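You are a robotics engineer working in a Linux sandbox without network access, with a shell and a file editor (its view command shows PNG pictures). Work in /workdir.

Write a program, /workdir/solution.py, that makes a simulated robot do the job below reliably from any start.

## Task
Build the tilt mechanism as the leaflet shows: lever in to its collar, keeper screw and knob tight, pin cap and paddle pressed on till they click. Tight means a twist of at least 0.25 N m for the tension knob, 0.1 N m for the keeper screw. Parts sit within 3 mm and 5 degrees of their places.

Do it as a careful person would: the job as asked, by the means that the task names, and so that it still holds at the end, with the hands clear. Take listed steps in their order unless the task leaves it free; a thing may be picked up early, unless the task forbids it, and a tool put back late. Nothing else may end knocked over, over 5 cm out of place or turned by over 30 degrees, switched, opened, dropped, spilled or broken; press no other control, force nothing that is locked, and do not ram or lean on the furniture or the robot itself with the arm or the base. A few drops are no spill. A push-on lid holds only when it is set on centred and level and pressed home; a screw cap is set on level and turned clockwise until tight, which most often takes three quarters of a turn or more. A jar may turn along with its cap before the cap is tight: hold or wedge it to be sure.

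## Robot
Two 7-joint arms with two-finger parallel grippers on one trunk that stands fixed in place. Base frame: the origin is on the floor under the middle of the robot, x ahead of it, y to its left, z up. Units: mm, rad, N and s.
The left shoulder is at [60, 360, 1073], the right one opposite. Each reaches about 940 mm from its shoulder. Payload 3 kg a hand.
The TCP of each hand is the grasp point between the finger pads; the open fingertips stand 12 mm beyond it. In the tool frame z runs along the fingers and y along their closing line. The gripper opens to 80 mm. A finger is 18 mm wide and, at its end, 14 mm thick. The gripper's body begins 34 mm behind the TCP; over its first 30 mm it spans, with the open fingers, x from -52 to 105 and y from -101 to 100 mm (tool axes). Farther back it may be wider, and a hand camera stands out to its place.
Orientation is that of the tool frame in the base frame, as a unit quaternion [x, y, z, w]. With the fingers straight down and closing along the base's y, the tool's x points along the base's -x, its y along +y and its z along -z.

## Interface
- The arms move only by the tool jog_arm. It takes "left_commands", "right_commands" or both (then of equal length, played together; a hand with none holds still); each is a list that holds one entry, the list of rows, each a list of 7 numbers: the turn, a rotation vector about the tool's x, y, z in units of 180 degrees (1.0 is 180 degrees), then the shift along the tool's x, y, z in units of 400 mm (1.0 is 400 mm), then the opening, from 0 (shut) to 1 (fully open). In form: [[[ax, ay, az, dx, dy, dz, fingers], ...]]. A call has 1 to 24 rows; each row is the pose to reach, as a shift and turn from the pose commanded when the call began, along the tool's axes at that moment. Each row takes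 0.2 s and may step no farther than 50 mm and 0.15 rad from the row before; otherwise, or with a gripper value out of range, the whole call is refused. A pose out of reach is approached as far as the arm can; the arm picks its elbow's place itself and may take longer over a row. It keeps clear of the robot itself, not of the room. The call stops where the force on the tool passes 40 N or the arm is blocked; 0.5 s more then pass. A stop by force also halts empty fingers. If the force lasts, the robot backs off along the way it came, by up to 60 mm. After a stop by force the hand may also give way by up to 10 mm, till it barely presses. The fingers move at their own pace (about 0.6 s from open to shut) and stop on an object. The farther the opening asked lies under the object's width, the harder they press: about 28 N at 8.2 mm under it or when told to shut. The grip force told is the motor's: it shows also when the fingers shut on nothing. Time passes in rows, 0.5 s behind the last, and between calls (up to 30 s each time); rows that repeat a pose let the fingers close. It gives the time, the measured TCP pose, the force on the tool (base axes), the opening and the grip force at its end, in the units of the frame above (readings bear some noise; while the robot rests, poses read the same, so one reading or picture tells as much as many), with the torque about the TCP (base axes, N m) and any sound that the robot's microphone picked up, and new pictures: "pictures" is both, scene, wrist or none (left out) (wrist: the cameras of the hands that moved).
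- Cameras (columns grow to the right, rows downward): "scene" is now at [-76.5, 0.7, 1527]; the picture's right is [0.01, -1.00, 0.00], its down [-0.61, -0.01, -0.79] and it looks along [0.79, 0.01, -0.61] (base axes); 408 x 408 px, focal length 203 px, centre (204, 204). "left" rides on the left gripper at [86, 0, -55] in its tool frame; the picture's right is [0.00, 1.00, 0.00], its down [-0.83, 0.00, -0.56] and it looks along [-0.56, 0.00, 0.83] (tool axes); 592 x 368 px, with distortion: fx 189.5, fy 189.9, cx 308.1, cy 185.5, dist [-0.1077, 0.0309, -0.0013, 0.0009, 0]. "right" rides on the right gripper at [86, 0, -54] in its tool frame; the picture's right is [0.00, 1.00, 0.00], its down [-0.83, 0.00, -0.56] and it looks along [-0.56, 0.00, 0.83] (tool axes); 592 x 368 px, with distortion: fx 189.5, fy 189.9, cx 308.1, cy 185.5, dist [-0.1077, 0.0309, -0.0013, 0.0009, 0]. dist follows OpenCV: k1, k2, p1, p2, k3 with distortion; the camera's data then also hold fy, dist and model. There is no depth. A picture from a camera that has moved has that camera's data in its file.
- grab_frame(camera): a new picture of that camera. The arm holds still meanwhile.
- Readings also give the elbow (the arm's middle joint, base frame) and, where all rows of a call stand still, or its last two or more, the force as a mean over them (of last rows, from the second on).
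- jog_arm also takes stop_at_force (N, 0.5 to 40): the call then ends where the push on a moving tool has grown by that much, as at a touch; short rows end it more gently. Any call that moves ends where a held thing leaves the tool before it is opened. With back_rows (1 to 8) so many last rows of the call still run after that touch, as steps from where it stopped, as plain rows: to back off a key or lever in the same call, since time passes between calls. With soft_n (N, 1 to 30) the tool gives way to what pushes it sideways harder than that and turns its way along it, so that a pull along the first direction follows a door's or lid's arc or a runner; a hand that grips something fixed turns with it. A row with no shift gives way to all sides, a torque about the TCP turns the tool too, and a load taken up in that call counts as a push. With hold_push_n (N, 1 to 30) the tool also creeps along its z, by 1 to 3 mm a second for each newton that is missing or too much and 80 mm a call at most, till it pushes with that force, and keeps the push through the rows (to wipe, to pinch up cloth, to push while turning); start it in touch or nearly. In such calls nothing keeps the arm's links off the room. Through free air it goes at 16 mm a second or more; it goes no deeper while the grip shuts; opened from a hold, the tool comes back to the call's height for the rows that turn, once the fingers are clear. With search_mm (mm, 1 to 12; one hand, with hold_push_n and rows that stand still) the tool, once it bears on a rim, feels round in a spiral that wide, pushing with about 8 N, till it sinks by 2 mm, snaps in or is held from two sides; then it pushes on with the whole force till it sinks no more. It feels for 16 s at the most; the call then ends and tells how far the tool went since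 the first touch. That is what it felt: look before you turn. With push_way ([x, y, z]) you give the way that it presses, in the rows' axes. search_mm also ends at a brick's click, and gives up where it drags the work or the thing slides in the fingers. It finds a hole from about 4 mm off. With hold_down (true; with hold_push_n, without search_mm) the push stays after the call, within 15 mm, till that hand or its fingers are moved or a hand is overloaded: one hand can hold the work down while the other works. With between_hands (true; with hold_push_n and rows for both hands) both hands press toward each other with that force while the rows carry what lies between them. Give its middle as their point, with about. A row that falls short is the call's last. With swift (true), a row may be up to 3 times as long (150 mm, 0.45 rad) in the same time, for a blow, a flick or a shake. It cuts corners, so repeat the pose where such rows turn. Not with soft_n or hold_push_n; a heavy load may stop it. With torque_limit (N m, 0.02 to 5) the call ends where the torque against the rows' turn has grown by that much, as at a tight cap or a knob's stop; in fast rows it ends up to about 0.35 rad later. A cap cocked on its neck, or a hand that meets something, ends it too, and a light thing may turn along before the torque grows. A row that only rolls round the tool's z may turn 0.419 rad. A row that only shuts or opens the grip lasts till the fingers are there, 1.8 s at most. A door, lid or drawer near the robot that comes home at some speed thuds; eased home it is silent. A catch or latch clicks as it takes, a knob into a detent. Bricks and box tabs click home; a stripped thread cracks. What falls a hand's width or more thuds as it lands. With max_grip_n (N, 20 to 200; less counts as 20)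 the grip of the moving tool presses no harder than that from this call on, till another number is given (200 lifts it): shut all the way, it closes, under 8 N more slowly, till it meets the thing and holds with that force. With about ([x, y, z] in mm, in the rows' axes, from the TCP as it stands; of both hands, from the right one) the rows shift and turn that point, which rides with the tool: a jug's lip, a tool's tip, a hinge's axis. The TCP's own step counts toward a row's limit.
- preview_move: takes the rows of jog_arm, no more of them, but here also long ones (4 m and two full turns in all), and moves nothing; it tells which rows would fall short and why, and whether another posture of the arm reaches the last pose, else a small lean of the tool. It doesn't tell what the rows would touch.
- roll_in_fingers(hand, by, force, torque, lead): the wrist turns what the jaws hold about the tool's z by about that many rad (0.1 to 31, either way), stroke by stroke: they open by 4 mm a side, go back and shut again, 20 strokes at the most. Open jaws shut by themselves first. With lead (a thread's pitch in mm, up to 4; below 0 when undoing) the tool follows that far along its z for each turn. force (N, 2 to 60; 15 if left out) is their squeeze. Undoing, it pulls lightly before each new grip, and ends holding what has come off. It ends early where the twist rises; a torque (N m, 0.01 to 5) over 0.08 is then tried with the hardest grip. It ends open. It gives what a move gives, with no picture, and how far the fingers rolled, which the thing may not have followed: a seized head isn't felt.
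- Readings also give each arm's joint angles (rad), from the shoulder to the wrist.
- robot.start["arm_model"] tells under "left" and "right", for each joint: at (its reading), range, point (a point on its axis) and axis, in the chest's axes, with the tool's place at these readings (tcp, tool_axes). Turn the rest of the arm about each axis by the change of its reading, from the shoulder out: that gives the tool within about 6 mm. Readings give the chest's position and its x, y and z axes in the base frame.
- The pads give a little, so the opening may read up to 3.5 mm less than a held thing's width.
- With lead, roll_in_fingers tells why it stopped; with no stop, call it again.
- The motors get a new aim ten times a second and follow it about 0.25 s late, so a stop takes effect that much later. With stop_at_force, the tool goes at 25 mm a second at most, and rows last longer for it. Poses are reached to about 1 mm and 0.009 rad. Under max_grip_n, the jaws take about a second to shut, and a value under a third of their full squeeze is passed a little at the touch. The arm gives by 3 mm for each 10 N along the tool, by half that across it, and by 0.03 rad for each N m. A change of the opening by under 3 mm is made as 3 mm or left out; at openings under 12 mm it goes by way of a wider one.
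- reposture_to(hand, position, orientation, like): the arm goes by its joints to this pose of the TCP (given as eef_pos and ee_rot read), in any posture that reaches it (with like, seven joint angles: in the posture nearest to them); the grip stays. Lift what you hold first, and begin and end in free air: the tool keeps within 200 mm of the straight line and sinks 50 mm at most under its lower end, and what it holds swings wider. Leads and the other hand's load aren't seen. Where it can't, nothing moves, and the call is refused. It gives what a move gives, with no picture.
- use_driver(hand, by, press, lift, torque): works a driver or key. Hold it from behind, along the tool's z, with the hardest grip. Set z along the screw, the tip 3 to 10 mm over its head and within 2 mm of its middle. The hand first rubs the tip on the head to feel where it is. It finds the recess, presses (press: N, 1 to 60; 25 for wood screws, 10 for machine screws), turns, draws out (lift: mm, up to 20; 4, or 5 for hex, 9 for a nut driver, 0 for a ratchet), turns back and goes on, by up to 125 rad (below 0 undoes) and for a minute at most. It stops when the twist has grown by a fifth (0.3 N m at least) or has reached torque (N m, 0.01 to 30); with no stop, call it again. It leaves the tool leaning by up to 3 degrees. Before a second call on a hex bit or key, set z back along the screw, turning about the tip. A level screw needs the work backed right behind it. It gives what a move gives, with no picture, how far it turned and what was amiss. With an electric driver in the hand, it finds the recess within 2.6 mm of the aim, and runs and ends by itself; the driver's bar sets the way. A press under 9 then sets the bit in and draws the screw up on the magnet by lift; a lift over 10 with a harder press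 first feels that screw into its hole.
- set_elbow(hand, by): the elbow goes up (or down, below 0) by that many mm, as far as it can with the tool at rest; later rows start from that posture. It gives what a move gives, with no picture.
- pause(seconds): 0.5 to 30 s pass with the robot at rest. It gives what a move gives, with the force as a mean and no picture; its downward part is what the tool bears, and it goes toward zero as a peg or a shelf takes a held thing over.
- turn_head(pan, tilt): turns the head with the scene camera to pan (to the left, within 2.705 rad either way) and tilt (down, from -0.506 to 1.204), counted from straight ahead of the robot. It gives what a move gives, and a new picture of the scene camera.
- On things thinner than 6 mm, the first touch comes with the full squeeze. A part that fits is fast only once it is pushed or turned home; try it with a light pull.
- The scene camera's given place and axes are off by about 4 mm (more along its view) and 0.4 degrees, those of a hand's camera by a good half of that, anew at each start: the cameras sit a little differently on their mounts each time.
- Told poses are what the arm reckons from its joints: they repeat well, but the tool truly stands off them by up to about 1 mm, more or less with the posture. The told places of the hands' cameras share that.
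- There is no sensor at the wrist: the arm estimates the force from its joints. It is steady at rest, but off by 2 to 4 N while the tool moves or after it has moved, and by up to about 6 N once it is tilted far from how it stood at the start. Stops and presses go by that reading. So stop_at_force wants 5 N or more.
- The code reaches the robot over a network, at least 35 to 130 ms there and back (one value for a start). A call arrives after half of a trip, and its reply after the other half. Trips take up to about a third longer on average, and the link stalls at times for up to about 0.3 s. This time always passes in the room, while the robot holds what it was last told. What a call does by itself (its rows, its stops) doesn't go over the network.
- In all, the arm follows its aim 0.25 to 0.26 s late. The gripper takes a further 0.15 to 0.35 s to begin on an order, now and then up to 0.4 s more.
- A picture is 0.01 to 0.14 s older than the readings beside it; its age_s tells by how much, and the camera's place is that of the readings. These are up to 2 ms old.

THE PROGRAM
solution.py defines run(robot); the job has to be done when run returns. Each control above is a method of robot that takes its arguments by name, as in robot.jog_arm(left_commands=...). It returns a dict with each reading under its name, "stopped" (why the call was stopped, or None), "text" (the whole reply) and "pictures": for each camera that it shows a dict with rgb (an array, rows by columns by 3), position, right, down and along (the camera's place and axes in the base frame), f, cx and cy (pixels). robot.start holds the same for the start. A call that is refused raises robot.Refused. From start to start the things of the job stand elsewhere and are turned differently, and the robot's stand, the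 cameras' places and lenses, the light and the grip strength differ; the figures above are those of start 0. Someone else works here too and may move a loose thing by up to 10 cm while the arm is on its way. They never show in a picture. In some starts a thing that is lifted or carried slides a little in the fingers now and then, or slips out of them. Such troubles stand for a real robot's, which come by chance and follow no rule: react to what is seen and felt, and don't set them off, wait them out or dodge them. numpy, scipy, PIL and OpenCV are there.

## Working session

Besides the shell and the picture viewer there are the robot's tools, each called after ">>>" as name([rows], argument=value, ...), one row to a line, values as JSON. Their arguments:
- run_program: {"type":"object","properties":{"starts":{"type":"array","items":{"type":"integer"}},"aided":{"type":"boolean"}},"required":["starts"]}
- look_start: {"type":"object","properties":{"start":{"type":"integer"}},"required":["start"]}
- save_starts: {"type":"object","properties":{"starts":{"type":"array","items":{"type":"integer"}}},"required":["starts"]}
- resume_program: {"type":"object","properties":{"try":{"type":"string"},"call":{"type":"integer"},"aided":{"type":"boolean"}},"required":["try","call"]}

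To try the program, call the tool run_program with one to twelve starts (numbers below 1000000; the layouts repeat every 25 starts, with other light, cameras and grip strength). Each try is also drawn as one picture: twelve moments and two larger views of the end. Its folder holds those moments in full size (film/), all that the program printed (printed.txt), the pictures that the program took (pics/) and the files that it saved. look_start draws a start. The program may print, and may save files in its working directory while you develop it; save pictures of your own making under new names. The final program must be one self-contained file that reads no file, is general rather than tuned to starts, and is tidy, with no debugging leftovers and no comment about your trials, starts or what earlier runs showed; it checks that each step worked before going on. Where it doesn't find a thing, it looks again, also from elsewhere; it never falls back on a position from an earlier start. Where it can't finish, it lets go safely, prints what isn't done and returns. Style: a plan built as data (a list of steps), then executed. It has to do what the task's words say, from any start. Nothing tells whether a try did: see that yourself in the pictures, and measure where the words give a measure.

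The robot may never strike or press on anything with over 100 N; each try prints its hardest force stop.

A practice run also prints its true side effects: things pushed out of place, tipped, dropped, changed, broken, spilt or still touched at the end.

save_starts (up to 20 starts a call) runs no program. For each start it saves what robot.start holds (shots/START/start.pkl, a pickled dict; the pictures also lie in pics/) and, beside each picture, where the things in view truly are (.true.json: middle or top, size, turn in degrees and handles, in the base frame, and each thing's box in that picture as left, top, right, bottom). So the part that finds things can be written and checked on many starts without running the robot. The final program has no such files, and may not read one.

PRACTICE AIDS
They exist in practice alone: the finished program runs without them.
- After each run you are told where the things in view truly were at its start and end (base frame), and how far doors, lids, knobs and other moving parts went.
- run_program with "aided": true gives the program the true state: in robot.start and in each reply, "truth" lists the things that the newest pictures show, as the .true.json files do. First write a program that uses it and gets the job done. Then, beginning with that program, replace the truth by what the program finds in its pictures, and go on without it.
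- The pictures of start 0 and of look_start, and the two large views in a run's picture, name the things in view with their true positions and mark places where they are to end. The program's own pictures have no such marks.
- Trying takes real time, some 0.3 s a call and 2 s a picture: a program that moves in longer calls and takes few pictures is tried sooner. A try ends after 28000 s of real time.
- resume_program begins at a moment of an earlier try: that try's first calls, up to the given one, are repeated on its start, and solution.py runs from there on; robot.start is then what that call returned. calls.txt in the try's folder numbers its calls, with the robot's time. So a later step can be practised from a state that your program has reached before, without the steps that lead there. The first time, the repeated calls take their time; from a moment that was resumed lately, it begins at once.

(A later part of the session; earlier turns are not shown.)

```bash
cd /workdir && cat src/d_hand.py src/e_bench.py
```

```text
# ---------------------------------------------------------------- arms

class Arm:
    """The kinematics of one arm, for many postures at once."""

    def __init__(self, model, chest):
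        self.at, self.limits = np.array(model["at"]), np.array(model["range"])
        self.limits[3, 0] = max(self.limits[3, 0], 0.5)
        self.axes, self.points = unit(model["axis"]) @ chest[:3, :3].T, apply(chest, model["point"])
        self.tool = chest @ rigid(np.transpose(model["tool_axes"]), model["tcp"])
        self.cross = np.array([np.cross(np.eye(3), axis) for axis in self.axes])

    def forward(self, joints):
        """The tool's poses, and the joints' axes and points."""
        n = len(joints)
        rotation, origin = np.tile(np.eye(3), (n, 1, 1)), np.zeros((n, 3))
        axes, points = np.zeros((n, 7, 3)), np.zeros((n, 7, 3))
        for j, k in enumerate(self.cross):
            t = (joints[:, j] - self.at[j])[:, None, None]
            axes[:, j], points[:, j] = rotation @ self.axes[j], rotation @ self.points[j] + origin
            rotation = rotation @ (np.eye(3) + np.sin(t) * k + (1 - np.cos(t)) * (k @ k))
            origin = points[:, j] - rotation @ self.points[j]
        poses = np.tile(np.eye(4), (n, 1, 1))
        poses[:, :3, :3], poses[:, :3, 3] = rotation, origin
        return poses @ self.tool, axes, points

    def solve(self, goals, seeds, rounds=30):
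        """Joint angles for the goals, found from the seeds, and whether each goal is reached."""
        joints = np.array(np.broadcast_to(seeds, (len(goals), 7)), float)
        low, high = self.limits[:, 0] + 0.04, self.limits[:, 1] - 0.04
        for _ in range(rounds):
            poses, axes, points = self.forward(joints)
            error = np.c_[(goals[:, :3, 3] - poses[:, :3, 3]) / 300,
                          np.radians(rotvec(goals[:, :3, :3] @ poses[:, :3, :3].transpose(0, 2, 1)))]
            if norm(error).max() < 1e-3:
                break
            jacobian = np.concatenate([np.cross(axes, poses[:, None, :3, 3] - points) / 300, axes], 2).transpose(0, 2, 1)
            ease = np.tile([1, 1, 0.35, 1, 1, 1, 1], (len(goals), 1))
            for _ in range(2):
                eased = (jacobian * ease[:, None]).transpose(0, 2, 1)
                step = (eased @ np.linalg.solve(jacobian @ eased + 1e-3 * np.eye(6), error[..., None]))[..., 0]
                ease = ease * ~(((joints <= low) & (step < 0)) | ((joints >= high) & (step > 0)))
            step *= np.minimum(1, 0.4 / np.maximum(np.abs(step).max(1), 1e-9))[:, None]
            joints = np.clip(joints + step, low, high)
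        return joints, norm(error) < 4e-3

    def links(self, joints):
        """Points along the forearm and the wrist of each posture; the arm is about 60 mm thick around them."""
        points = self.forward(joints)[2]
        return np.stack([points[:, 3] + share * (points[:, 4] - points[:, 3]) for share in np.linspace(0.2, 1, 7)], 1)

    def awkward(self, joints):
        room = np.minimum(joints - self.limits[:, 0], self.limits[:, 1] - joints)
        cost = (np.maximum(1 - room / 0.45, 0) ** 2).sum(1) * 4 + np.maximum(np.abs(joints[:, 2]) - 0.3, 0) * 2
        return cost + 0.1 * np.abs(joints[:, 6]) + 0.2 * np.abs(joints[:, 4]) + 0.4 * np.maximum(1.4 - joints[:, 3], 0)

    def strain(self, goals):
        """For each goal how awkward its easiest posture is (infinite if there is none), and that posture."""
        goals = np.array(goals)
        seeds = [(0.2, 0.4, 0.1, 1.6, 0, 1.1, roll) for roll in (0.4, -2.2)]
        joints, reached = self.solve(np.concatenate([goals] * len(seeds)), np.repeat(seeds, len(goals), 0))
        cost = np.where(reached, self.awkward(joints), np.inf).reshape(len(seeds), -1)
        return cost.min(0), joints.reshape(len(seeds), -1, 7)[cost.argmin(0), np.arange(len(goals))]


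class Hand:
    """One arm's gripper and camera, and the plain motions."""

    shapes = {}

    def __init__(self, robot, name):
        self.robot, self.name, self.side = robot, name, 1 if name == "left" else -1
        chest = rigid(np.transpose(robot.start["chest axes"]), robot.start["chest position"])
        self.arm = Arm(robot.start["arm_model"][name], chest)
        self.mount, self.wood = np.zeros(6), np.array([185.0, 157, 117])
        self.other = None
        self.held = self.move = self.grip = None  # the part in the fingers, the move planned for it, and the grip as measured
        self.lost = False  # whether the robot has told of a loss since the fingers last moved
        self.sounds, self.barred = [], []  # barred: poses that the hand failed to get to
        self.read(robot.start)
        self.aim, self.asked = self.pose, min(self.opening, 80)  # what the robot was last told
        self.doubt = np.zeros(2)  # the variance of the aim's place and turn, in units of that of one reading
        self.lens = inv(self.pose) @ camera_pose(robot.start["pictures"][name])

    def read(self, reply):
        self.pose = rigid(Rotation.from_quat(reply[self.name + "_ee_rot"]).as_matrix(), reply[self.name + "_eef_pos"])
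        self.opening, self.joints = reply[self.name + "_opening"], np.array(reply[self.name + "_joint angles"])
        self.force, self.moment = np.array(reply[self.name + "_force"]), np.array(reply[self.name + "_moment"])

    def call(self, control, **arguments):
        try:
            reply = getattr(self.robot, control)(**arguments)
        except self.robot.Refused as refusal:
            raise Trouble(f"the robot refused a call: {refusal}") from refusal
        self.read(reply)
        self.other.read(reply)
        self.lost |= "left the tool" in (reply["stopped"] or "")
        self.sounds += [line for line in reply["text"].splitlines() if line.startswith("heard")]
        return reply

    def work(self, control, **arguments):
        """Calls one of the controls that move the hand by themselves."""
        reply = self.call(control, hand=self.name, **arguments)
        self.aim, self.doubt = self.pose, np.ones(2)
        return reply

    @property
    def drift(self):
        """How far the upper arm has wandered round its own axis."""
        return abs(self.joints[2])

    def reposture(self, goal):
        self.work("reposture_to", position=goal[:3, 3].tolist(), like=self.arm.strain([goal])[1][0].tolist(),
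                  orientation=Rotation.from_matrix(goal[:3, :3]).as_quat().tolist())

    def shape(self, opening=None):
        key = int(round(self.opening if opening is None else opening))
        if key not in self.shapes:
            self.shapes[key] = gripper_shape(key)
            self.shapes[key].front = copy.copy(self.shapes[key])
            self.shapes[key].front.solids = self.shapes[key].solids[:5]
        return self.shapes[key]

    def look(self):
        picture = self.robot.grab_frame(camera=self.name)["pictures"][self.name]
        self.pose = camera_pose(picture) @ inv(self.lens)
        return Shot(picture, self)

    def rows(self, poses, openings=None, partner=None, **options):
        """Runs through the poses, one a row, till they are done or a call is stopped. partner: the other hand's."""
        jobs = [(self, poses, openings or [self.asked] * len(poses))]
        jobs += [(self.other, partner, [self.other.asked] * len(poses))] if partner else []
        for first in range(0, len(poses), 24):
            commands, last = {}, min(first + 24, len(poses)) - 1
            for hand, goals, widths in jobs:
                steps = [inv(hand.aim) @ goal for goal in goals[first:last + 1]]
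                rows = [[*(rotvec(step) / 180), *(step[:3, 3] / 400), np.clip(width / 80, 0, 1)]
                        for step, width in zip(steps, widths[first:])]
                commands[hand.name + "_commands"] = [np.array(rows).tolist()]
            reply = self.call("jog_arm", **commands, **options)
            row = re.search(r"row (\d+)", reply["stopped"] or "")
            for hand, goals, widths in jobs:
                hand.asked = widths[last]
                hand.track([hand.aim, *goals[first:last + 1]][:int(row[1]) + 1 if row else None], reply["stopped"])
            if reply["stopped"] or self.short_of(poses[last]):
                break
        return reply

    def track(self, poses, stopped):
        """Rows count from the commanded pose, which is not told: reckons it from the rows run and the readings."""
        a, b = poses[-2:]
        way, moved = b[:3, 3] - a[:3, 3], apart(poses[0], b)
        self.aim = blend(a, b, np.clip((self.pose - a)[:3, 3] @ way / (way @ way + 0.01), -3, 1)) if stopped else b
        self.doubt += (bool(stopped) + self.doubt[1] * (moved / 100) ** 2 + 0.02, 0.002)
        if self.short_of(self.aim) or norm(rotvec(inv(self.aim) @ self.pose)) > 1.5 + 3 * norm(self.moment):
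            self.aim, self.doubt = self.pose, np.ones(2)
        elif moved > 2 and norm(self.force) < 4.5:
            gain = self.doubt / (self.doubt + 1)
            place = blend(self.aim, self.pose, gain[0])[:3, 3]
            self.aim, self.doubt = blend(self.aim, self.pose, gain[1]), self.doubt * (1 - gain)
            self.aim[:3, 3] = place

    def route(self, goals, step=40, degrees=7.5, start=None):
        """Rows along straight lines through the goals."""
        poses, last = [], self.aim if start is None else start
        for goal in goals:
            n = max(norm(goal[:3, 3] - last[:3, 3]) / step, norm(rotvec(inv(last) @ goal)) / degrees) - 1e-6
            poses += [blend(last, goal, share) for share in np.linspace(0, 1, int(np.ceil(n)) + 1)[1:]]
            last = goal
        return poses

    def sweep(self, start, goal, joints):
        """Rows along a straight line, the wrist rolling the way that its joints allow; the last joints, or None."""
        leaning = swing(start[:3, 2], goal[:3, 2])
        lean, roll = rotvec(leaning), heading(inv(leaning @ start) @ goal)
        rolls = np.array([roll, roll - 360 * np.sign(roll)])

        def between(roll, share):
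            pose = turn(lean, norm(lean) * share) @ start @ turn(Z, roll * share)
            pose[:3, 3] = start[:3, 3] + share * (goal[:3, 3] - start[:3, 3])
            return pose

        cost, misses = np.abs(rolls) / 360, np.zeros(2)
        for share in np.linspace(0, 1, 9):
            joints, reached = self.arm.solve(np.array([between(r, share) for r in rolls]), joints, 14)
            cost, misses = cost + self.arm.awkward(joints) * (1 if share == 1 else 0.3), misses + ~reached
        best = (cost + 20 * misses).argmin()
        n = int(max(norm(goal[:3, 3] - start[:3, 3]) / 30, (norm(lean) + abs(rolls[best])) / 8)) + 1
        return [between(rolls[best], share) for share in np.linspace(0, 1, n + 1)[1:]], None if misses[best] else joints[best]

    def line(self, *goals, step=40, rest=0, **options):
        return self.rows(self.route(goals, step) + [goals[-1]] * rest or [goals[-1]], **options)

    def miss(self, goal):
        return apart(self.pose, goal)

    def short_of(self, goal):
        """Whether the tool is farther from the goal than the arm's give explains."""
        return self.miss(goal) > 5 + 0.5 * norm(self.force)

    def feel(self, *goals, force=6, step=2):
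        """Goes slowly through the goals; tells whether a touch or a loss stopped it."""
        return bool(self.line(*goals, step=step, stop_at_force=force)["stopped"])

    def fingers(self, opening):
        if abs(min(opening, 80) - self.asked) > 0.5:
            self.lost = False
            self.rows([self.aim] * 3, [min(opening, 80)] * 3)

    def bears(self, grip):
        """Whether the load is still there, with the opening that the grip should have."""
        return not self.lost and max(grip.width - grip.doubt - 4.5, 0.8) < self.opening < grip.width + 3


# ---------------------------------------------------------------- the bench: where things are, and the ways between them

class Bench:
    """What is known of the table, and motions that keep clear of it."""

    def __init__(self, robot):
        self.hands = self.left, self.right = Hand(robot, "left"), Hand(robot, "right")
        self.left.other, self.right.other = self.right, self.left
        self.poses = {}  # the board and the loose things
        self.mounted = {}  # the parts on the plate, in its frame
        self.missing = {}  # where parts that are being looked for were last; the hands still keep clear of there
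        self.rivals = {}  # other places at which the survey saw something like a part
        self.watcher = None  # the hand that last measured the plate
        self.driver_home = None  # where the screwdriver lay, while it is in use
        self.screw_tight = False

    @property
    def board(self):
        return self.poses["board"]

    def hand_for(self, name):
        return getattr(self, PARTS[name].hand)

    def pose(self, name):
        for hand in self.hands:
            if hand.held == name:
                return hand.pose @ inv(hand.grip.pose)
        return self.poses["plate"] @ self.mounted[name] if name in self.mounted else self.poses[name]

    def middle(self, name):
        return apply(self.pose(name), SHAPES[name].middle)

    def seat(self, name):
        if name == "paddle":
            return self.pose("lever") @ inv(SEATS["lever"]) @ SEATS[name]
        return self.poses["plate"] @ SEATS[name]

    def things(self, *but):
        names = [*self.poses, *self.mounted, *(hand.held for hand in self.hands if hand.held)]
        return [(SHAPES[name], self.pose(name)) for name in names if name not in but]

    def points(self, *but):
        ghosts = [(SHAPES[name], pose) for name, pose in self.missing.items()]
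        return np.vstack([apply(pose, shape.cloud) for shape, pose in self.things(*but) + ghosts])

    def cloud(self, hand, *but):
        """Points on everything that the hand must not meet."""
        other = hand.other
        arm = other.arm.links(other.joints[None])[0][:, None] + 75 * unit(np.indices((3, 3, 3)).reshape(3, -1).T - 1)
        return np.vstack([self.points(hand.held, *but), apply(other.pose, other.shape().cloud), arm.reshape(-1, 3)])

    def headroom(self, shape, pose):
        corners = apply(pose, shape.corners)
        return (corners[:, 2] - floor(self.board, corners, 1.5)).min()

    def room(self, hand, tool, cloud):
        """The room around a hand and its load."""
        bodies = [(hand.shape(), tool)] + ([(SHAPES[hand.held], tool @ inv(hand.grip.pose))] if hand.held else [])
        return min(min(gap(*body, cloud), self.headroom(*body)) for body in bodies)

    def rate(self, hand, ways, opening, cloud, costs=0, tight=1.0):
        """The index and the cost of the best of several ways, each a list of poses of the tool."""
        shape, best, least = hand.shape(min(opening, 80)), None, np.inf
        costs = np.zeros(len(ways)) + costs
        open_ways = [i for i, way in enumerate(ways) if all(self.headroom(shape, tool) > 0.3 for tool in way)]
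        if not open_ways:
            return best, least
        strain, joints = hand.arm.strain([ways[i][end] for end in (0, -1) for i in open_ways])
        costs = costs[open_ways] + strain.reshape(2, -1).max(0)
        costs += [3 * sum(apart(tool, pose) < 10 for pose in hand.barred for tool in ways[i]) for i in open_ways]
        links = hand.arm.links(joints[:len(open_ways)])
        for k in np.argsort(costs):
            if costs[k] - 0.3 >= least:
                break
            over = links[k][links[k][:, 0] > 460]
            if (over[:, 2] < BOARD + 75).any() or norm(cloud[::3, None] - links[k][-3:]).min() < 75:
                continue
            gaps = []
            for tool in ways[open_ways[k]]:
                gaps.append(gap(shape, tool, cloud))
                if gaps[-1] < tight:
                    break
            cost = costs[k] + 4 / (min(gaps) + 1) - 0.01 * np.mean(gaps) if min(gaps) >= tight else np.inf
            if cost < least:
                best, least = open_ways[k], cost
        return best, least

    def path(self, hand, start, goal, joints, cloud):
        """Rows that rise as far as is needed to pass over things, and the last joints; None if there is no way."""
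        ends = [(pose[:3, 3], self.room(hand, pose, cloud) - 1.5) for pose in (start, goal)]
        wanted = lambda pose: min(20, *(room + 0.1 * norm(pose[:3, 3] - end) for end, room in ends))
        needed = lambda pose: min(6, *(room + 0.03 * norm(pose[:3, 3] - end) - 1 for end, room in ends))
        raised = lambda pose, z: shift(0, 0, max(z - pose[2, 3], 0)) @ pose
        least = min(start[2, 3], goal[2, 3])
        if not hand.held and norm(goal[:2, 3] - start[:2, 3]) > 60:
            least = max(least, OVERHEAD + 15)
        best, most = None, -np.inf
        for back, z in itertools.product((0, 60), least + np.arange(0, 330, 22)):
            away, near = start @ shift(0, 0, -back), goal @ shift(0, 0, -back)
            across, last = hand.sweep(raised(away, z), raised(near, z), joints)
            if last is None:
                continue
            poses = hand.route([away, raised(away, z)], 20, start=start) + across + hand.route([near, goal], 20, start=across[-1])
            spare = np.inf
            for pose in poses:
                room = self.room(hand, pose, cloud)
                spare = min(spare, room - wanted(pose)) if room >= needed(pose) else -np.inf
                if spare <= most + 1:
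                    break
            else:
                best, most = (poses, last), spare
            if most >= -1:
                break
        return best

    def follow(self, hand, poses, cloud):
        """Runs through rows: quickly in the open, and slowly and by feel where they near something."""
        low = lambda pose: apply(pose, hand.shape().corners)[:, 2].min() < OVERHEAD
        rooms = [self.room(hand, pose, cloud) for pose in [hand.aim, *poses]]
        close = [min(before, after) < 18 or (low(b) and b[2, 3] < a[2, 3] - 1)
                 for before, after, a, b in zip(rooms, rooms[1:], [hand.aim, *poses], poses)]
        for careful, run in itertools.groupby(zip(close, poses), key=lambda pair: pair[0]):
            rows = [pose for _, pose in run]
            reply = hand.rows(rows, **({"stop_at_force": min(11 + 0.7 * norm(hand.force), 26)} if careful else {}))
            if reply["stopped"] or hand.short_of(rows[-1]):
                hand.barred.append(poses[-1])
                raise Trouble(f"the {hand.name} hand did not get through: {reply['stopped'] or 'out of reach'}")

    def journey(self, hand, goal, cloud):
        """The rows to the goal, if need be by way of a step aside or of an easy posture."""
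        direct = self.path(hand, hand.aim, goal, hand.joints, cloud)
        if direct:
            return direct[0]
        easy = [shift(620, self.board[1, 3] + 260 * hand.side, 1000) @ turn(Z, roll) @ DOWN for roll in (0, 90, -90)]
        for via in [shift(step) @ hand.aim for step in (-100 * X, 100 * Z)] + easy:
            first = self.path(hand, hand.aim, via, hand.joints, cloud)
            second = first and self.path(hand, via, goal, first[1], cloud)
            if second:
                return first[0] + second[0]
        hand.barred.append(goal)
        raise Trouble(f"the {hand.name} hand has no free way")

    def travel(self, hand, goal, opening=None):
        """Goes to the goal and ends there with the given opening."""
        if hand.drift > 1.3 and not hand.held:
            self.park(hand)
        opening, cloud = hand.asked if opening is None else opening, self.cloud(hand)
        hand.fingers(min(hand.asked, opening))
        self.follow(hand, self.journey(hand, goal, cloud), cloud)
        hand.fingers(opening)

    def park(self, hand):
        if hand.held in (None, DRIVER):
            if hand.miss(parked(hand)) > 20:
                cloud = self.cloud(hand)
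                self.follow(hand, self.journey(hand, parked(hand), cloud), cloud)
            if hand.drift > 0.45:
                hand.reposture(parked(hand))

    def unwind(self, hand):
        """Gets an arm out of a posture from which it finds no way: straight up, then by its joints to where it parks."""
        height = self.points(hand.held, "surroundings")[:, 2].max() + 170
        hand.feel(shift(0, 0, max(height - hand.aim[2, 3], 0)) @ hand.aim, force=12, step=5)
        if hand.pose[2, 3] > height - 30:
            hand.reposture(shift(0, 0, max(height - parked(hand)[2, 3], 0)) @ parked(hand))


OVERHEAD = BOARD + 86  # no loose thing reaches above this


def parked(hand):
    return shift(470, 420 * hand.side, 1040) @ DOWN


def gap(shape, pose, cloud):
    """The room between a shape and the cloud, up to 40 mm."""
    near = apply(inv(pose), cloud)
    near = near[((near > shape.corners.min(0) - 40) & (near < shape.corners.max(0) + 40)).all(1)]
    return min(shape.distance(near).min(), 40) if len(near) else 40
```

```bash
cd /workdir && cat src/f_sight.py src/g_moves.py
```

```text
# ---------------------------------------------------------------- looking

def view(bench, hand, points, distance, earlier=(), *unhidden, steep=False):
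    """A picture of the points from a free side on which little hides them, and on which no earlier one was taken."""
    bench.park(hand.other)
    target, points = (points.min(0) + points.max(0)) / 2, points[::len(points) // 40 + 1]
    blockers = [(shape, inv(pose)) for shape, pose in bench.things(*unhidden)]
    tools, costs = [], []
    for azimuth, tilt, farther in itertools.product(range(-120, 121, 20), (0, -11, -22, 12), (1, 1.17, 1.35)):
        tool = turn(Z, azimuth) @ turn(Y, tilt) @ DOWN
        camera = tool @ hand.lens
        eye = target - unit(camera[:3, 2] - 0.45 * steep * camera[:3, 1]) * distance * farther
        hidden = np.any([shape.hides(apply(back, points), apply(back, eye), 0) for shape, back in blockers], 0)
        repeats = sum(ramp(angle(camera[:3, 2], shot.camera[:3, 2]), 35, 15) for shot in earlier)
        tools.append(shift(eye - camera[:3, 3]) @ tool)
        costs.append(8 * hidden.mean() + 5 * repeats + abs(tilt) / 30 + 3 * (farther - 1) + apart(tools[-1], hand.aim) / 200)
    best, _ = bench.rate(hand, [[tool] for tool in tools], 80, bench.cloud(hand), costs, 15)
    if best is None:
        raise Trouble(f"the {hand.name} hand has no place to look from")
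    bench.travel(hand, tools[best], 80)
    return hand.look()


def views(bench, hand, name, pose, count, earlier=()):
    """Pictures of a part from several sides; the loose screw shows best from close above."""
    shots, steep = list(earlier), name == "screw" and name not in bench.mounted
    distance = 105 if steep else 125 + 0.45 * SHAPES[name].size.max()
    for _ in range(count):
        shots.append(view(bench, hand, apply(pose, SHAPES[name].cloud), distance, shots, name, steep=steep))
    return shots


def looker(bench, name, point):
    """The hand to look at a point with: the part's own, unless the point lies well on the other side."""
    hand = bench.hand_for(name)
    return hand if (point[1] - bench.board[1, 3]) * hand.side > -120 else hand.other


def levelled(bench, name, pose):
    """The pose set flat on the board or the table, if it is nearly so."""
    axis, middle = pose[:3, 2], apply(pose, SHAPES[name].middle)
    for slope, _ in PARTS[name].rests:
        level = unit(axis * (1, 1, 0) + 1e-6 * X) * np.cos(np.radians(slope)) + Z * np.sin(np.radians(slope))
        flat = about(pose, middle, swing(axis, level))
        for height in (BOARD, TABLE):
            if angle(axis, level) < 6 and abs(grounded(name, flat, height) - flat)[2, 3] < 2.5:
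                return grounded(name, flat, height)
    return pose


def open_end(bench, shots, pose):
    """The loose cap's pose, turned over if its hole shows at the other end."""
    ends = [pose, pose @ shift(0, 0, SHAPES["cap"].size[2]) @ turn(X, 180)]
    facing = lambda shot, i: unit(ends[i][:3, 3] - shot.camera[:3, 3]) @ ends[i][:3, 2]
    while True:
        shot, i = max(itertools.product(shots, (0, 1)), key=lambda pair: facing(*pair))
        if facing(shot, i) > 0.45 or len(shots) > 4:
            return ends[i if find_ring(shot, ends[i], 6, 2)[0] > 0.3 else 1 - i]
        shots = views(bench, shot.hand, "cap", pose, 1, shots)


def confirm(bench, name, pose):
    """Looks closely at where a loose part is thought to be, and notes its pose if it is there."""
    middle = apply(pose, SHAPES[name].middle)
    shots = views(bench, looker(bench, name, middle), name, pose, 3 if name == "screw" else 2)
    evidence = Evidence(shots, bench.board, bench.things(name))
    fits = [evidence.examine(name, pose)]
    if fits[0].support < 0.4:
        fits += evidence.search(name, middle, 20 + 0.6 * SHAPES[name].size.max())
    found = max(fits, key=lambda f: f.support)
    if found.support > 0.21:
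        bench.poses[name] = levelled(bench, name, open_end(bench, shots, found.pose) if name == "cap" else found.pose)
        bench.missing.pop(name, None)
        bench.rivals.pop(name, None)
    return name in bench.poses


def locate(bench, name):
    """Makes sure where a loose part lies: looks where it was last seen, then around there, then all over the table."""
    if name in bench.poses:
        bench.missing[name] = bench.poses.pop(name)
    last = bench.missing.get(name)
    if last is not None and any(confirm(bench, name, pose) for pose in [last, *bench.rivals.get(name, ())]):
        return
    start = apply(bench.board, (0, 400 * bench.hand_for(name).side, 0)) if last is None else apply(last, SHAPES[name].middle)
    centres = sorted(apply(bench.board, list(itertools.product((-120, 70), range(-450, 631, 180), [0]))), key=lambda c: norm(c - start))
    patch = np.array(list(itertools.product((-60, 0, 60), (-60, 0, 60), [5])))
    for centre in [start * (1, 1, 0) + BOARD * Z] + centres:
        shots = []
        for _ in range(2):
            shots.append(view(bench, looker(bench, name, centre), centre + patch, 200, shots))
        fits = Evidence(shots, bench.board, bench.things()).search(name, centre, 120 + SHAPES[name].size.max() / 2)
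        for found in distinct(name, fits)[:2]:
            if found.support > 0.2 and confirm(bench, name, found.pose):
                return
    raise Trouble(f"the {name} is not to be found")


def distinct(name, fits):
    """The fits that are not at the place of a better one."""
    middles = [apply(found.pose, SHAPES[name].middle) for found in fits]
    return [found for i, found in enumerate(fits) if all(norm(middles[i] - other) > 20 for other in middles[:i])]


def fit_plate(bench, pose, shots, slack, reaches):
    """Fits the plate, with what is on it, near the pose."""
    blockers = bench.things("plate", *bench.mounted) + [(SHAPES[name], pose @ seat) for name, seat in bench.mounted.items()]
    found = fit(SHAPES["plate"], pose, shots, (slack, slack, 1, 0, 0, slack / 2), reaches, blockers, pose)
    found.pose = grounded("plate", found.pose, BOARD)
    return found


def sight_plate(bench, hand, shots=()):
    """Measures the plate anew; if it is not where it was, looks for it around there."""
    plate = bench.poses["plate"]
    shots = list(shots) or views(bench, hand, "plate", plate, 1)
    found = fit_plate(bench, plate, shots, 2, (4, 3, 2, 1.5))
    if found.support < 0.3:
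        shots = views(bench, hand, "plate", plate, 2, shots)
        evidence = Evidence(shots, bench.board, bench.things("plate", *bench.mounted))
        poses = [plate] + [found.pose for found in evidence.search("plate", plate[:3, 3], 260)]
        found = max((fit_plate(bench, pose, shots, 6, (8, 6, 4, 3, 2, 1.5)) for pose in poses), key=lambda f: f.support)
        if found.support < 0.22:
            raise Trouble("the plate is not to be found")
    bench.poses["plate"], bench.watcher = found.pose, hand


def check_load(bench, hand, shot):
    """Measures how the part lies in the fingers."""
    name = hand.held
    pose, blockers = bench.pose(name), bench.things(name)
    if name == "screw":
        contrast, centre = find_ring(shot, pose @ shift(0, 0, 14.6), 3.6, 5.2)
        pose = pose @ shift(centre * (contrast > 0 and not hand.grip.rough))
    elif name == DRIVER:
        pose = fit(SHAPES[name], pose, [shot], (1, 0.3, 1.5, 0.3, 0.3, 0.1), (6, 4, 3, 2, 1.5), blockers, hand.pose).pose
    else:  # it may have slid down between the pads
        down = unit(hand.pose[:3, 1] * hand.pose[2, 1] - Z)
        fits = [fit(SHAPES[name], shift(slid * down) @ pose, [shot], (1, 0.1, 0.5, 0.2, 0.4, 0.2), blockers=blockers, axes=hand.pose)
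                for slid in (0, 3, 6, 9)]
        pose = fits[np.argmax([max(fits[0].support, 0.19), *(np.array([f.support for f in fits[1:]]) * (0.8, 0.72, 0.65))])].pose
    hand.grip = replace(hand.grip, pose=inv(pose) @ hand.pose)


def seated(bench, name, shots):
    """The pose of a part if the shots show it where it was put on the plate, else None."""
    put = bench.pose(name)
    if name == "screw":  # it shows best by filling the dark hole in the keeper
        hole = bench.poses["plate"] @ shift(*SCREW_HOLE, 59.5)
        return put if max(find_ring(shot, hole, 5.5, 1.8)[0] for shot in shots) < 0.55 else None
    found = fit(SHAPES[name], put, shots, (2, 2, 2, 2, 2, 2), (5, 4, 3, 2, 1.5), bench.things(name))
    off = norm(apply(found.pose, SHAPES[name].middle) - bench.middle(name))
    return found.pose if found.support > PARTS[name].plain and off < 3.5 and angle(found.pose[:3, 2], put[:3, 2]) < 9 else None


def check_seat(bench, hand, name):
    """Looks whether a part is where it was put on the plate, and returns its pose there; if not, it counts as loose."""
    shots = []
    for count in (1 + (name == "cap"), 1, 1):  # from one side, a cap that has fallen right down looks seated
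        shots = views(bench, hand, name, bench.pose(name), count, shots)
        sight_plate(bench, hand, shots)
        pose = seated(bench, name, shots)
        if pose is not None:
            return inv(bench.poses["plate"]) @ pose
    bench.poses[name] = bench.pose(name)
    del bench.mounted[name]
    raise Trouble(f"the {name} is not in its seat")


def survey(bench):
    """Looks over the table with both hands, and finds the board and the parts."""
    shots = []
    for hand, places in ((bench.left, ((630, 170), (740, 200), (750, 440), (630, 460))),
                         (bench.right, ((630, -70), (740, -100), (750, -340), (630, -360)))):
        hand.fingers(80)
        own = [hand.look()]
        for x, y in places:
            hand.line(shift(x, y, 925) @ turn(Y, 12 * (x > 700)) @ DOWN)
            own.append(hand.look())
        hand.line(parked(hand))
        find_pads(hand, own[:3])
        calibrate(hand, own)
        shots += own
    board = find_board(shots)
    if board.support < 0.15:
        raise Trouble("the parts board is not to be found")
    bench.poses = {"board": board.pose, "surroundings": board.pose}
    ground = apply(board.pose, list(itertools.product(range(-160, 161, 10), range(-430, 431, 10), [0])))
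    for hand in bench.hands:
        colours = [shot.sample(shot.smooth, shot.project(ground[shot.sees(ground)])) for shot in shots if shot.hand is hand]
        hand.wood = np.median(np.vstack(colours), 0)
    for least, name in itertools.product((0.33, 0.15), PARTS):
        if name not in bench.poses:
            found, *others = distinct(name, Evidence(shots, bench.board, bench.things()).search(name, bench.board[:3, 3], 999))
            if found.support > least:
                bench.poses[name] = levelled(bench, name, found.pose)
                bench.rivals[name] = [other.pose for other in others[:3] if other.support > 0.75 * found.support]


def calibrate_cameras(bench):
    for hand in bench.hands[::-1]:
        shots = views(bench, hand, "plate", bench.poses["plate"], 4)
        sight_plate(bench, hand, shots)
        bench.poses["plate"] = grounded("plate", calibrate(hand, shots, bench.poses["plate"]), BOARD)


# ---------------------------------------------------------------- choosing grips, picking up and setting down

@dataclass(eq=False)
class Place:
    """Where a part is taken or let go."""
    pose: np.ndarray
    shifts: np.ndarray  # from that pose to where the part comes from, in the base frame
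    play: float  # how much wider than the part the fingers stand
    leans: tuple = (0,)  # how far the part may lean when it is let go, as shares of the angle at which it would fall over
    scoops: list = field(default_factory=list)  # further grips for the part as it lies here
    rated: dict = field(default_factory=dict)


@dataclass
class Move:
    cost: float
    hand: Hand
    name: str
    grip: Grip
    source: np.ndarray  # the part's pose, turned as the grip wants it
    target: Place


def on_floor(pose):
    return Place(pose, np.outer((0, 20, 50), Z), 12)


def in_seat(bench, name):
    seat, way = bench.seat(name), np.array(PARTS[name].way, float)
    return Place(seat, np.linspace(way[-1], way[0], 3) @ seat[:3, :3].T, 8)


def slid(tool, step):
    """The tool moved by as much of the step as lets the open fingers slide past what is between them."""
    return shift(step - tool[:3, 1] * (tool[:3, 1] @ step)) @ tool


def leaning(name, pose, grip, share):
    """The part tipped so that the hand stands more upright, by a share of the angle at which it would fall over."""
    corners, middle = apply(pose, SHAPES[name].corners), apply(pose, SHAPES[name].middle)
    side, feet = unit((pose @ grip.pose)[:3, 2] * (1, 1, 0) + 1e-6 * X), corners[corners[:, 2] < corners[:, 2].min() + 1]
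    edge = feet[(feet @ side).argmax()]
    degrees = share * np.clip(np.degrees(np.arctan2((edge - middle) @ side, middle[2] - edge[2])), 0, 56)
    return grounded(name, about(pose, edge, turn(np.cross(Z, side), degrees)), edge[2] + 0.22 * degrees)


def access(bench, hand, name, grip, place, cloud):
    """The cost of having a part in the grip at the place, and its pose there with the best of its turns."""
    if (hand, grip) not in place.rated:
        turned = [place.pose @ spin for spin in PARTS[name].turns]
        for share in place.leans:
            poses = [leaning(name, pose, grip, share) if share else pose for pose in turned]
            ways = [[slid(pose @ grip.pose, step) for step in place.shifts] for pose in poses]
            ways = [[way[0], way[0] @ shift(0, 0, -40), *way[1:]] for way in ways]
            slant = [grip.rough * 2 * (1 + way[0][2, 2] + 2 * abs(way[0][2, 1])) for way in ways]
            best, cost = bench.rate(hand, ways, grip.width + min(place.play, grip.play), cloud, slant)
            place.rated[hand, grip] = cost + 4 * share, None if best is None else poses[best]
            if best is not None:
                break
    return place.rated[hand, grip]


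def from_above(name, grip, place):
    """Whether the hand would come anywhere near from above."""
    return ((place.pose[2, :3] @ PARTS[name].turns[:, :3, :3]) @ grip.pose[:3, 2]).min() < 0.8 * place.leans[-1] - 0.2


def transfer(bench, hands, name, source, target, rough, cloud):
    """The cheapest move of a part from one place to another, or None."""
    best, same_side_up = None, (source.pose[2, :3] @ PARTS[name].turns[:, :3, :3] @ target.pose[2, :3]).max() > 0.8
    for grip, hand in itertools.product(sorted(PARTS[name].grips + source.scoops * int(same_side_up), key=lambda g: g.cost), hands):
        if best and best.cost < grip.cost + 1.5:
            break
        if grip.rough and not (rough and from_above(name, grip, source) and from_above(name, grip, target)):
            continue
        cost = grip.cost
        for place in sorted((source, target), key=lambda p: -len(p.rated)):
            cost += access(bench, hand, name, grip, place, cloud)[0] if cost < np.inf else 0
        if cost < (best.cost if best else np.inf):
            best = Move(cost, hand, name, grip, source.rated[hand, grip][1], target)
    return best


def scoops(bench, name, cloud):
    """Rough grips on a small part from whichever side has room; it may turn as the fingers close."""
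    pose, shape, hand, found = bench.poses[name], SHAPES[name], bench.left, []
    corners, cloud = apply(pose, shape.corners), cloud[norm(cloud - pose[:3, 3]) < 330]
    centre = (corners.min(0) + corners.max(0)) / 2
    for yaw, pitch, x in itertools.product(range(0, 360, 15), (0, -15, 15, -30, 30, -45), (0, 4, -4, 7, -7)):
        tool = turn(Z, yaw) @ turn(Y, pitch) @ DOWN
        across = (corners - centre) @ tool[:3, 1]
        width = np.ptp(across)
        tool = shift(centre) @ tool @ shift(x, (across.min() + across.max()) / 2, -9.6)
        rise = max(1 - bench.headroom(hand.shape(width + 8), tool), 0)
        tool = shift(0, 0, rise) @ tool
        room = min(gap(hand.shape(width + 8), shift(0, 0, up) @ tool, cloud) for up in (0, 20))
        if rise < 0.15 * np.ptp(corners[:, 2]) and room > 1 and hand.shape(width + 8).distance(apply(inv(tool), corners)).min() > 1:
            cost = 2 + abs(pitch) / 15 + abs(x) / 4 + 2 * width / shape.size.min() + 4 / (room + 1)
            found.append(Grip(inv(pose) @ tool, width, cost, True, width - shape.size.min() / 2, 8 + 4 * (room > 4)))
    return sorted(found, key=lambda grip: grip.cost)[:80]


def free_spots(bench, name):
    """Spots that are free and away from the work; roomy, near ones on the side of the part's hand come first."""
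    spots = apply(bench.board, list(itertools.product(range(-150, 61, 10), range(-550, 551, 10), [0])))
    spots[:, 2] = floor(bench.board, spots)
    radius = np.ptp(apply(resting(name, *PARTS[name].rests[0]), SHAPES[name].corners), axis=0)[:2].min() / 2
    room = np.minimum(cKDTree(bench.points(name)[:, :2]).query(spots[:, :2])[0], np.abs(beyond(bench.board, spots)) + 15) - radius
    across = np.maximum(-bench.hand_for(name).side * spots[:, 1] + spots[:, 0] - 760, 0)
    merit = np.minimum(room, 70) - 0.08 * norm(spots - bench.middle(name)) - 0.5 * across
    merit[(room < 24) | (norm(spots - (bench.board @ WORK)[:3, 3]) < 190 + radius)] = -np.inf
    for _ in range(6):
        if merit.max() > -np.inf:
            spot = spots[merit.argmax()]
            merit[norm(spots - spot) < 60] = -np.inf
            yield spot


def free_poses(bench, name, spot, rests):
    """The poses in which a part can lie at the spot."""
    shape, cloud = SHAPES[name], bench.points(name)
    for rest in rests:
        for yaw in range(0, 1 if PARTS[name].spin < 180 and abs(rest[0]) == 90 else 360, 30):
            pose = shift(spot) @ turn(Z, yaw) @ resting(name, *rest)
            if gap(shape, pose, cloud) > 15 and np.ptp(floor(bench.board, apply(pose, shape.corners), -4)) == 0:
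                yield pose


def routes(bench, name, source, onward, poses, cloud):
    """Yields the cheapest first move of the routes that stop over at one, two, three of the poses; None where there is none."""
    own, stations, goals, rough = bench.hand_for(name), [on_floor(pose) for pose in poses], [(onward, 0)], False
    while True:
        reached = {}
        for station, (goal, rest) in itertools.product(stations, goals):
            move = station not in reached and transfer(bench, [own], name, station, goal or station, rough, cloud)
            if move:
                reached[station] = move.cost + rest
        goals = [(replace(station, leans=(0, 0.5, 0.8), rated={}), rest) for station, rest in sorted(reached.items(), key=lambda r: r[1])]
        moves = ((transfer(bench, [own, own.other], name, source, goal, True, cloud), rest) for goal, rest in goals)
        moves = itertools.islice((replace(move, cost=move.cost + rest) for move, rest in moves if move), 6)
        yield min(moves, key=lambda move: move.cost, default=None)
        stations, rough = [station for station in stations if station not in reached], True


def stopover(bench, name, onward, cloud):
    """The first of the fewest moves after which a part's own hand can take it to the onward place; or None."""
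    source = replace(on_floor(bench.poses[name]), scoops=scoops(bench, name, cloud) if SHAPES[name].size.max() < 60 else [])
    for place, hands, rough in [(source, bench.hands, True)] + [(onward, [bench.hand_for(name)], False)] * bool(onward):
        if not transfer(bench, hands, name, place, place, rough, cloud):
            return None
    proper, others = ([routes(bench, name, source, onward, free_poses(bench, name, spot, rests), cloud) for spot in free_spots(bench, name)]
                      for rests in (PARTS[name].rests[:1], PARTS[name].rests))
    return next(filter(None, map(next, proper + others[:3] * 3)), None)


def pick(bench, move):
    """Looks once more from right above, takes the part and lifts it."""
    hand, name, grip = move.hand, move.name, move.grip
    bench.park(hand.other)
    bench.travel(hand, slid(move.source @ grip.pose, 50 * Z), grip.width + grip.play)
    found = Evidence([hand.look()], bench.board, bench.things(name)).refit(name, move.source)
    if found.support < 0.1:
        raise Trouble(f"the {name} is no longer where it was")
    bench.poses[name], tool = found.pose, found.pose @ grip.pose
    hand.feel(slid(tool, 40 * Z), slid(tool, 8 * Z), step=5)
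    hand.feel(tool)
    arrived = norm(hand.pose[:3, 3] - tool[:3, 3]) < 2.5
    if arrived:
        hand.fingers(grip.squeeze)
    if not (arrived and hand.bears(grip)):
        hand.barred.append(tool)
        hand.fingers(grip.width + grip.play)
        hand.feel(slid(hand.aim, 50 * Z), force=12, step=5)
        raise Trouble(f"the {hand.name} hand did not get hold of the {name}")
    x, _, z = (inv(tool) @ hand.pose)[:3, 3]
    hand.held, hand.move, hand.grip = name, replace(move, source=found.pose), replace(grip, pose=grip.pose @ shift(x, 0, z))
    del bench.poses[name]
    hand.line(shift(0, 0, 25) @ hand.aim, step=6)
    if not hand.bears(grip):
        raise Trouble(f"the {name} did not stay in the {hand.name} hand")


def approach(bench, hand, place):
    """Carries the load to where its way into the place begins; returns the turn that it has there."""
    cost, pose = access(bench, hand, hand.held, hand.move.grip, replace(place, rated={}), bench.cloud(hand))
    if cost == np.inf:
        raise Trouble(f"there is no room to place the {hand.held}")
    bench.travel(hand, shift(place.shifts[-1]) @ pose @ hand.grip.pose)
    return inv(place.pose) @ pose


def let_go(hand):
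    hand.fingers(hand.grip.width + min(hand.grip.play, 8))
    hand.held = hand.grip = None
    hand.feel(hand.aim @ shift(0, 0, -45), force=12, step=5)


def set_down(bench, hand, place):
    name = hand.held
    spin = approach(bench, hand, replace(place, shifts=place.shifts[:2]))
    check_load(bench, hand, hand.look())
    hand.feel(shift(0, 0, -4) @ place.pose @ spin @ hand.grip.pose, force=10 if name == "plate" else 5)
    bench.poses[name] = place.pose
    let_go(hand)


def movable(bench, *but):
    return [name for name in ("stop", "housing", "cap", "spring", "sleeve", "knob", "keeper", "screw", "paddle")
            if name in bench.poses and name not in but]


def direct_move(bench, name, target, hands, gone=()):
    """The move that takes a part straight to the target if the things named in gone were away, or None."""
    return transfer(bench, hands, name, on_floor(bench.poses[name]), replace(target, rated={}), False, bench.points(name, *gone))


def next_move(bench, name, target, hands, gone=()):
    """The move that takes a part to the target, else one that brings it to a better place first; or None."""
    loose = bench.points(name, "plate", "board", *bench.mounted, *gone)
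    if target and min(gap(SHAPES[name], shift(step) @ target.pose, loose) for step in target.shifts) < 2:
        return None
    direct = target and direct_move(bench, name, target, hands, gone)
    leans = PARTS[name].rests[0] == UPRIGHT and 6 < angle(bench.poses[name][:3, 2], Z) < 45
    if direct and not leans:
        return direct
    return stopover(bench, name, target and replace(target, rated={}), bench.points(name, *gone)) or direct


def fetch(bench, name, target=None, hands=(), waiting=()):
    """Takes a part in a grip that suits the target or, without one, some free place; returns the move.

    Where no grip does, the part or its neighbours are moved first.
    """
    for _ in range(6):
        locate(bench, name)
        move = next_move(bench, name, target, hands)
        if move:
            pick(bench, move)
            if not target or move.target.pose is target.pose:
                return move
            set_down(bench, move.hand, move.target)
            continue
        ends = [bench.middle(name)] + ([target.pose[:3, 3]] if target else [])
        others = sorted(movable(bench, name, *waiting), key=lambda other: norm(bench.middle(other) - ends).min())[:4]
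        blocker = next((other for i, other in enumerate(others) if next_move(bench, name, target, hands, others[:i + 1])), None)
        if not blocker:
            break
        set_aside(bench, blocker, (name, *waiting))
    raise Trouble(f"there is no way to take the {name}")


def set_aside(bench, name, waiting=()):
    move = fetch(bench, name, waiting=waiting)
    set_down(bench, move.hand, move.target)
```

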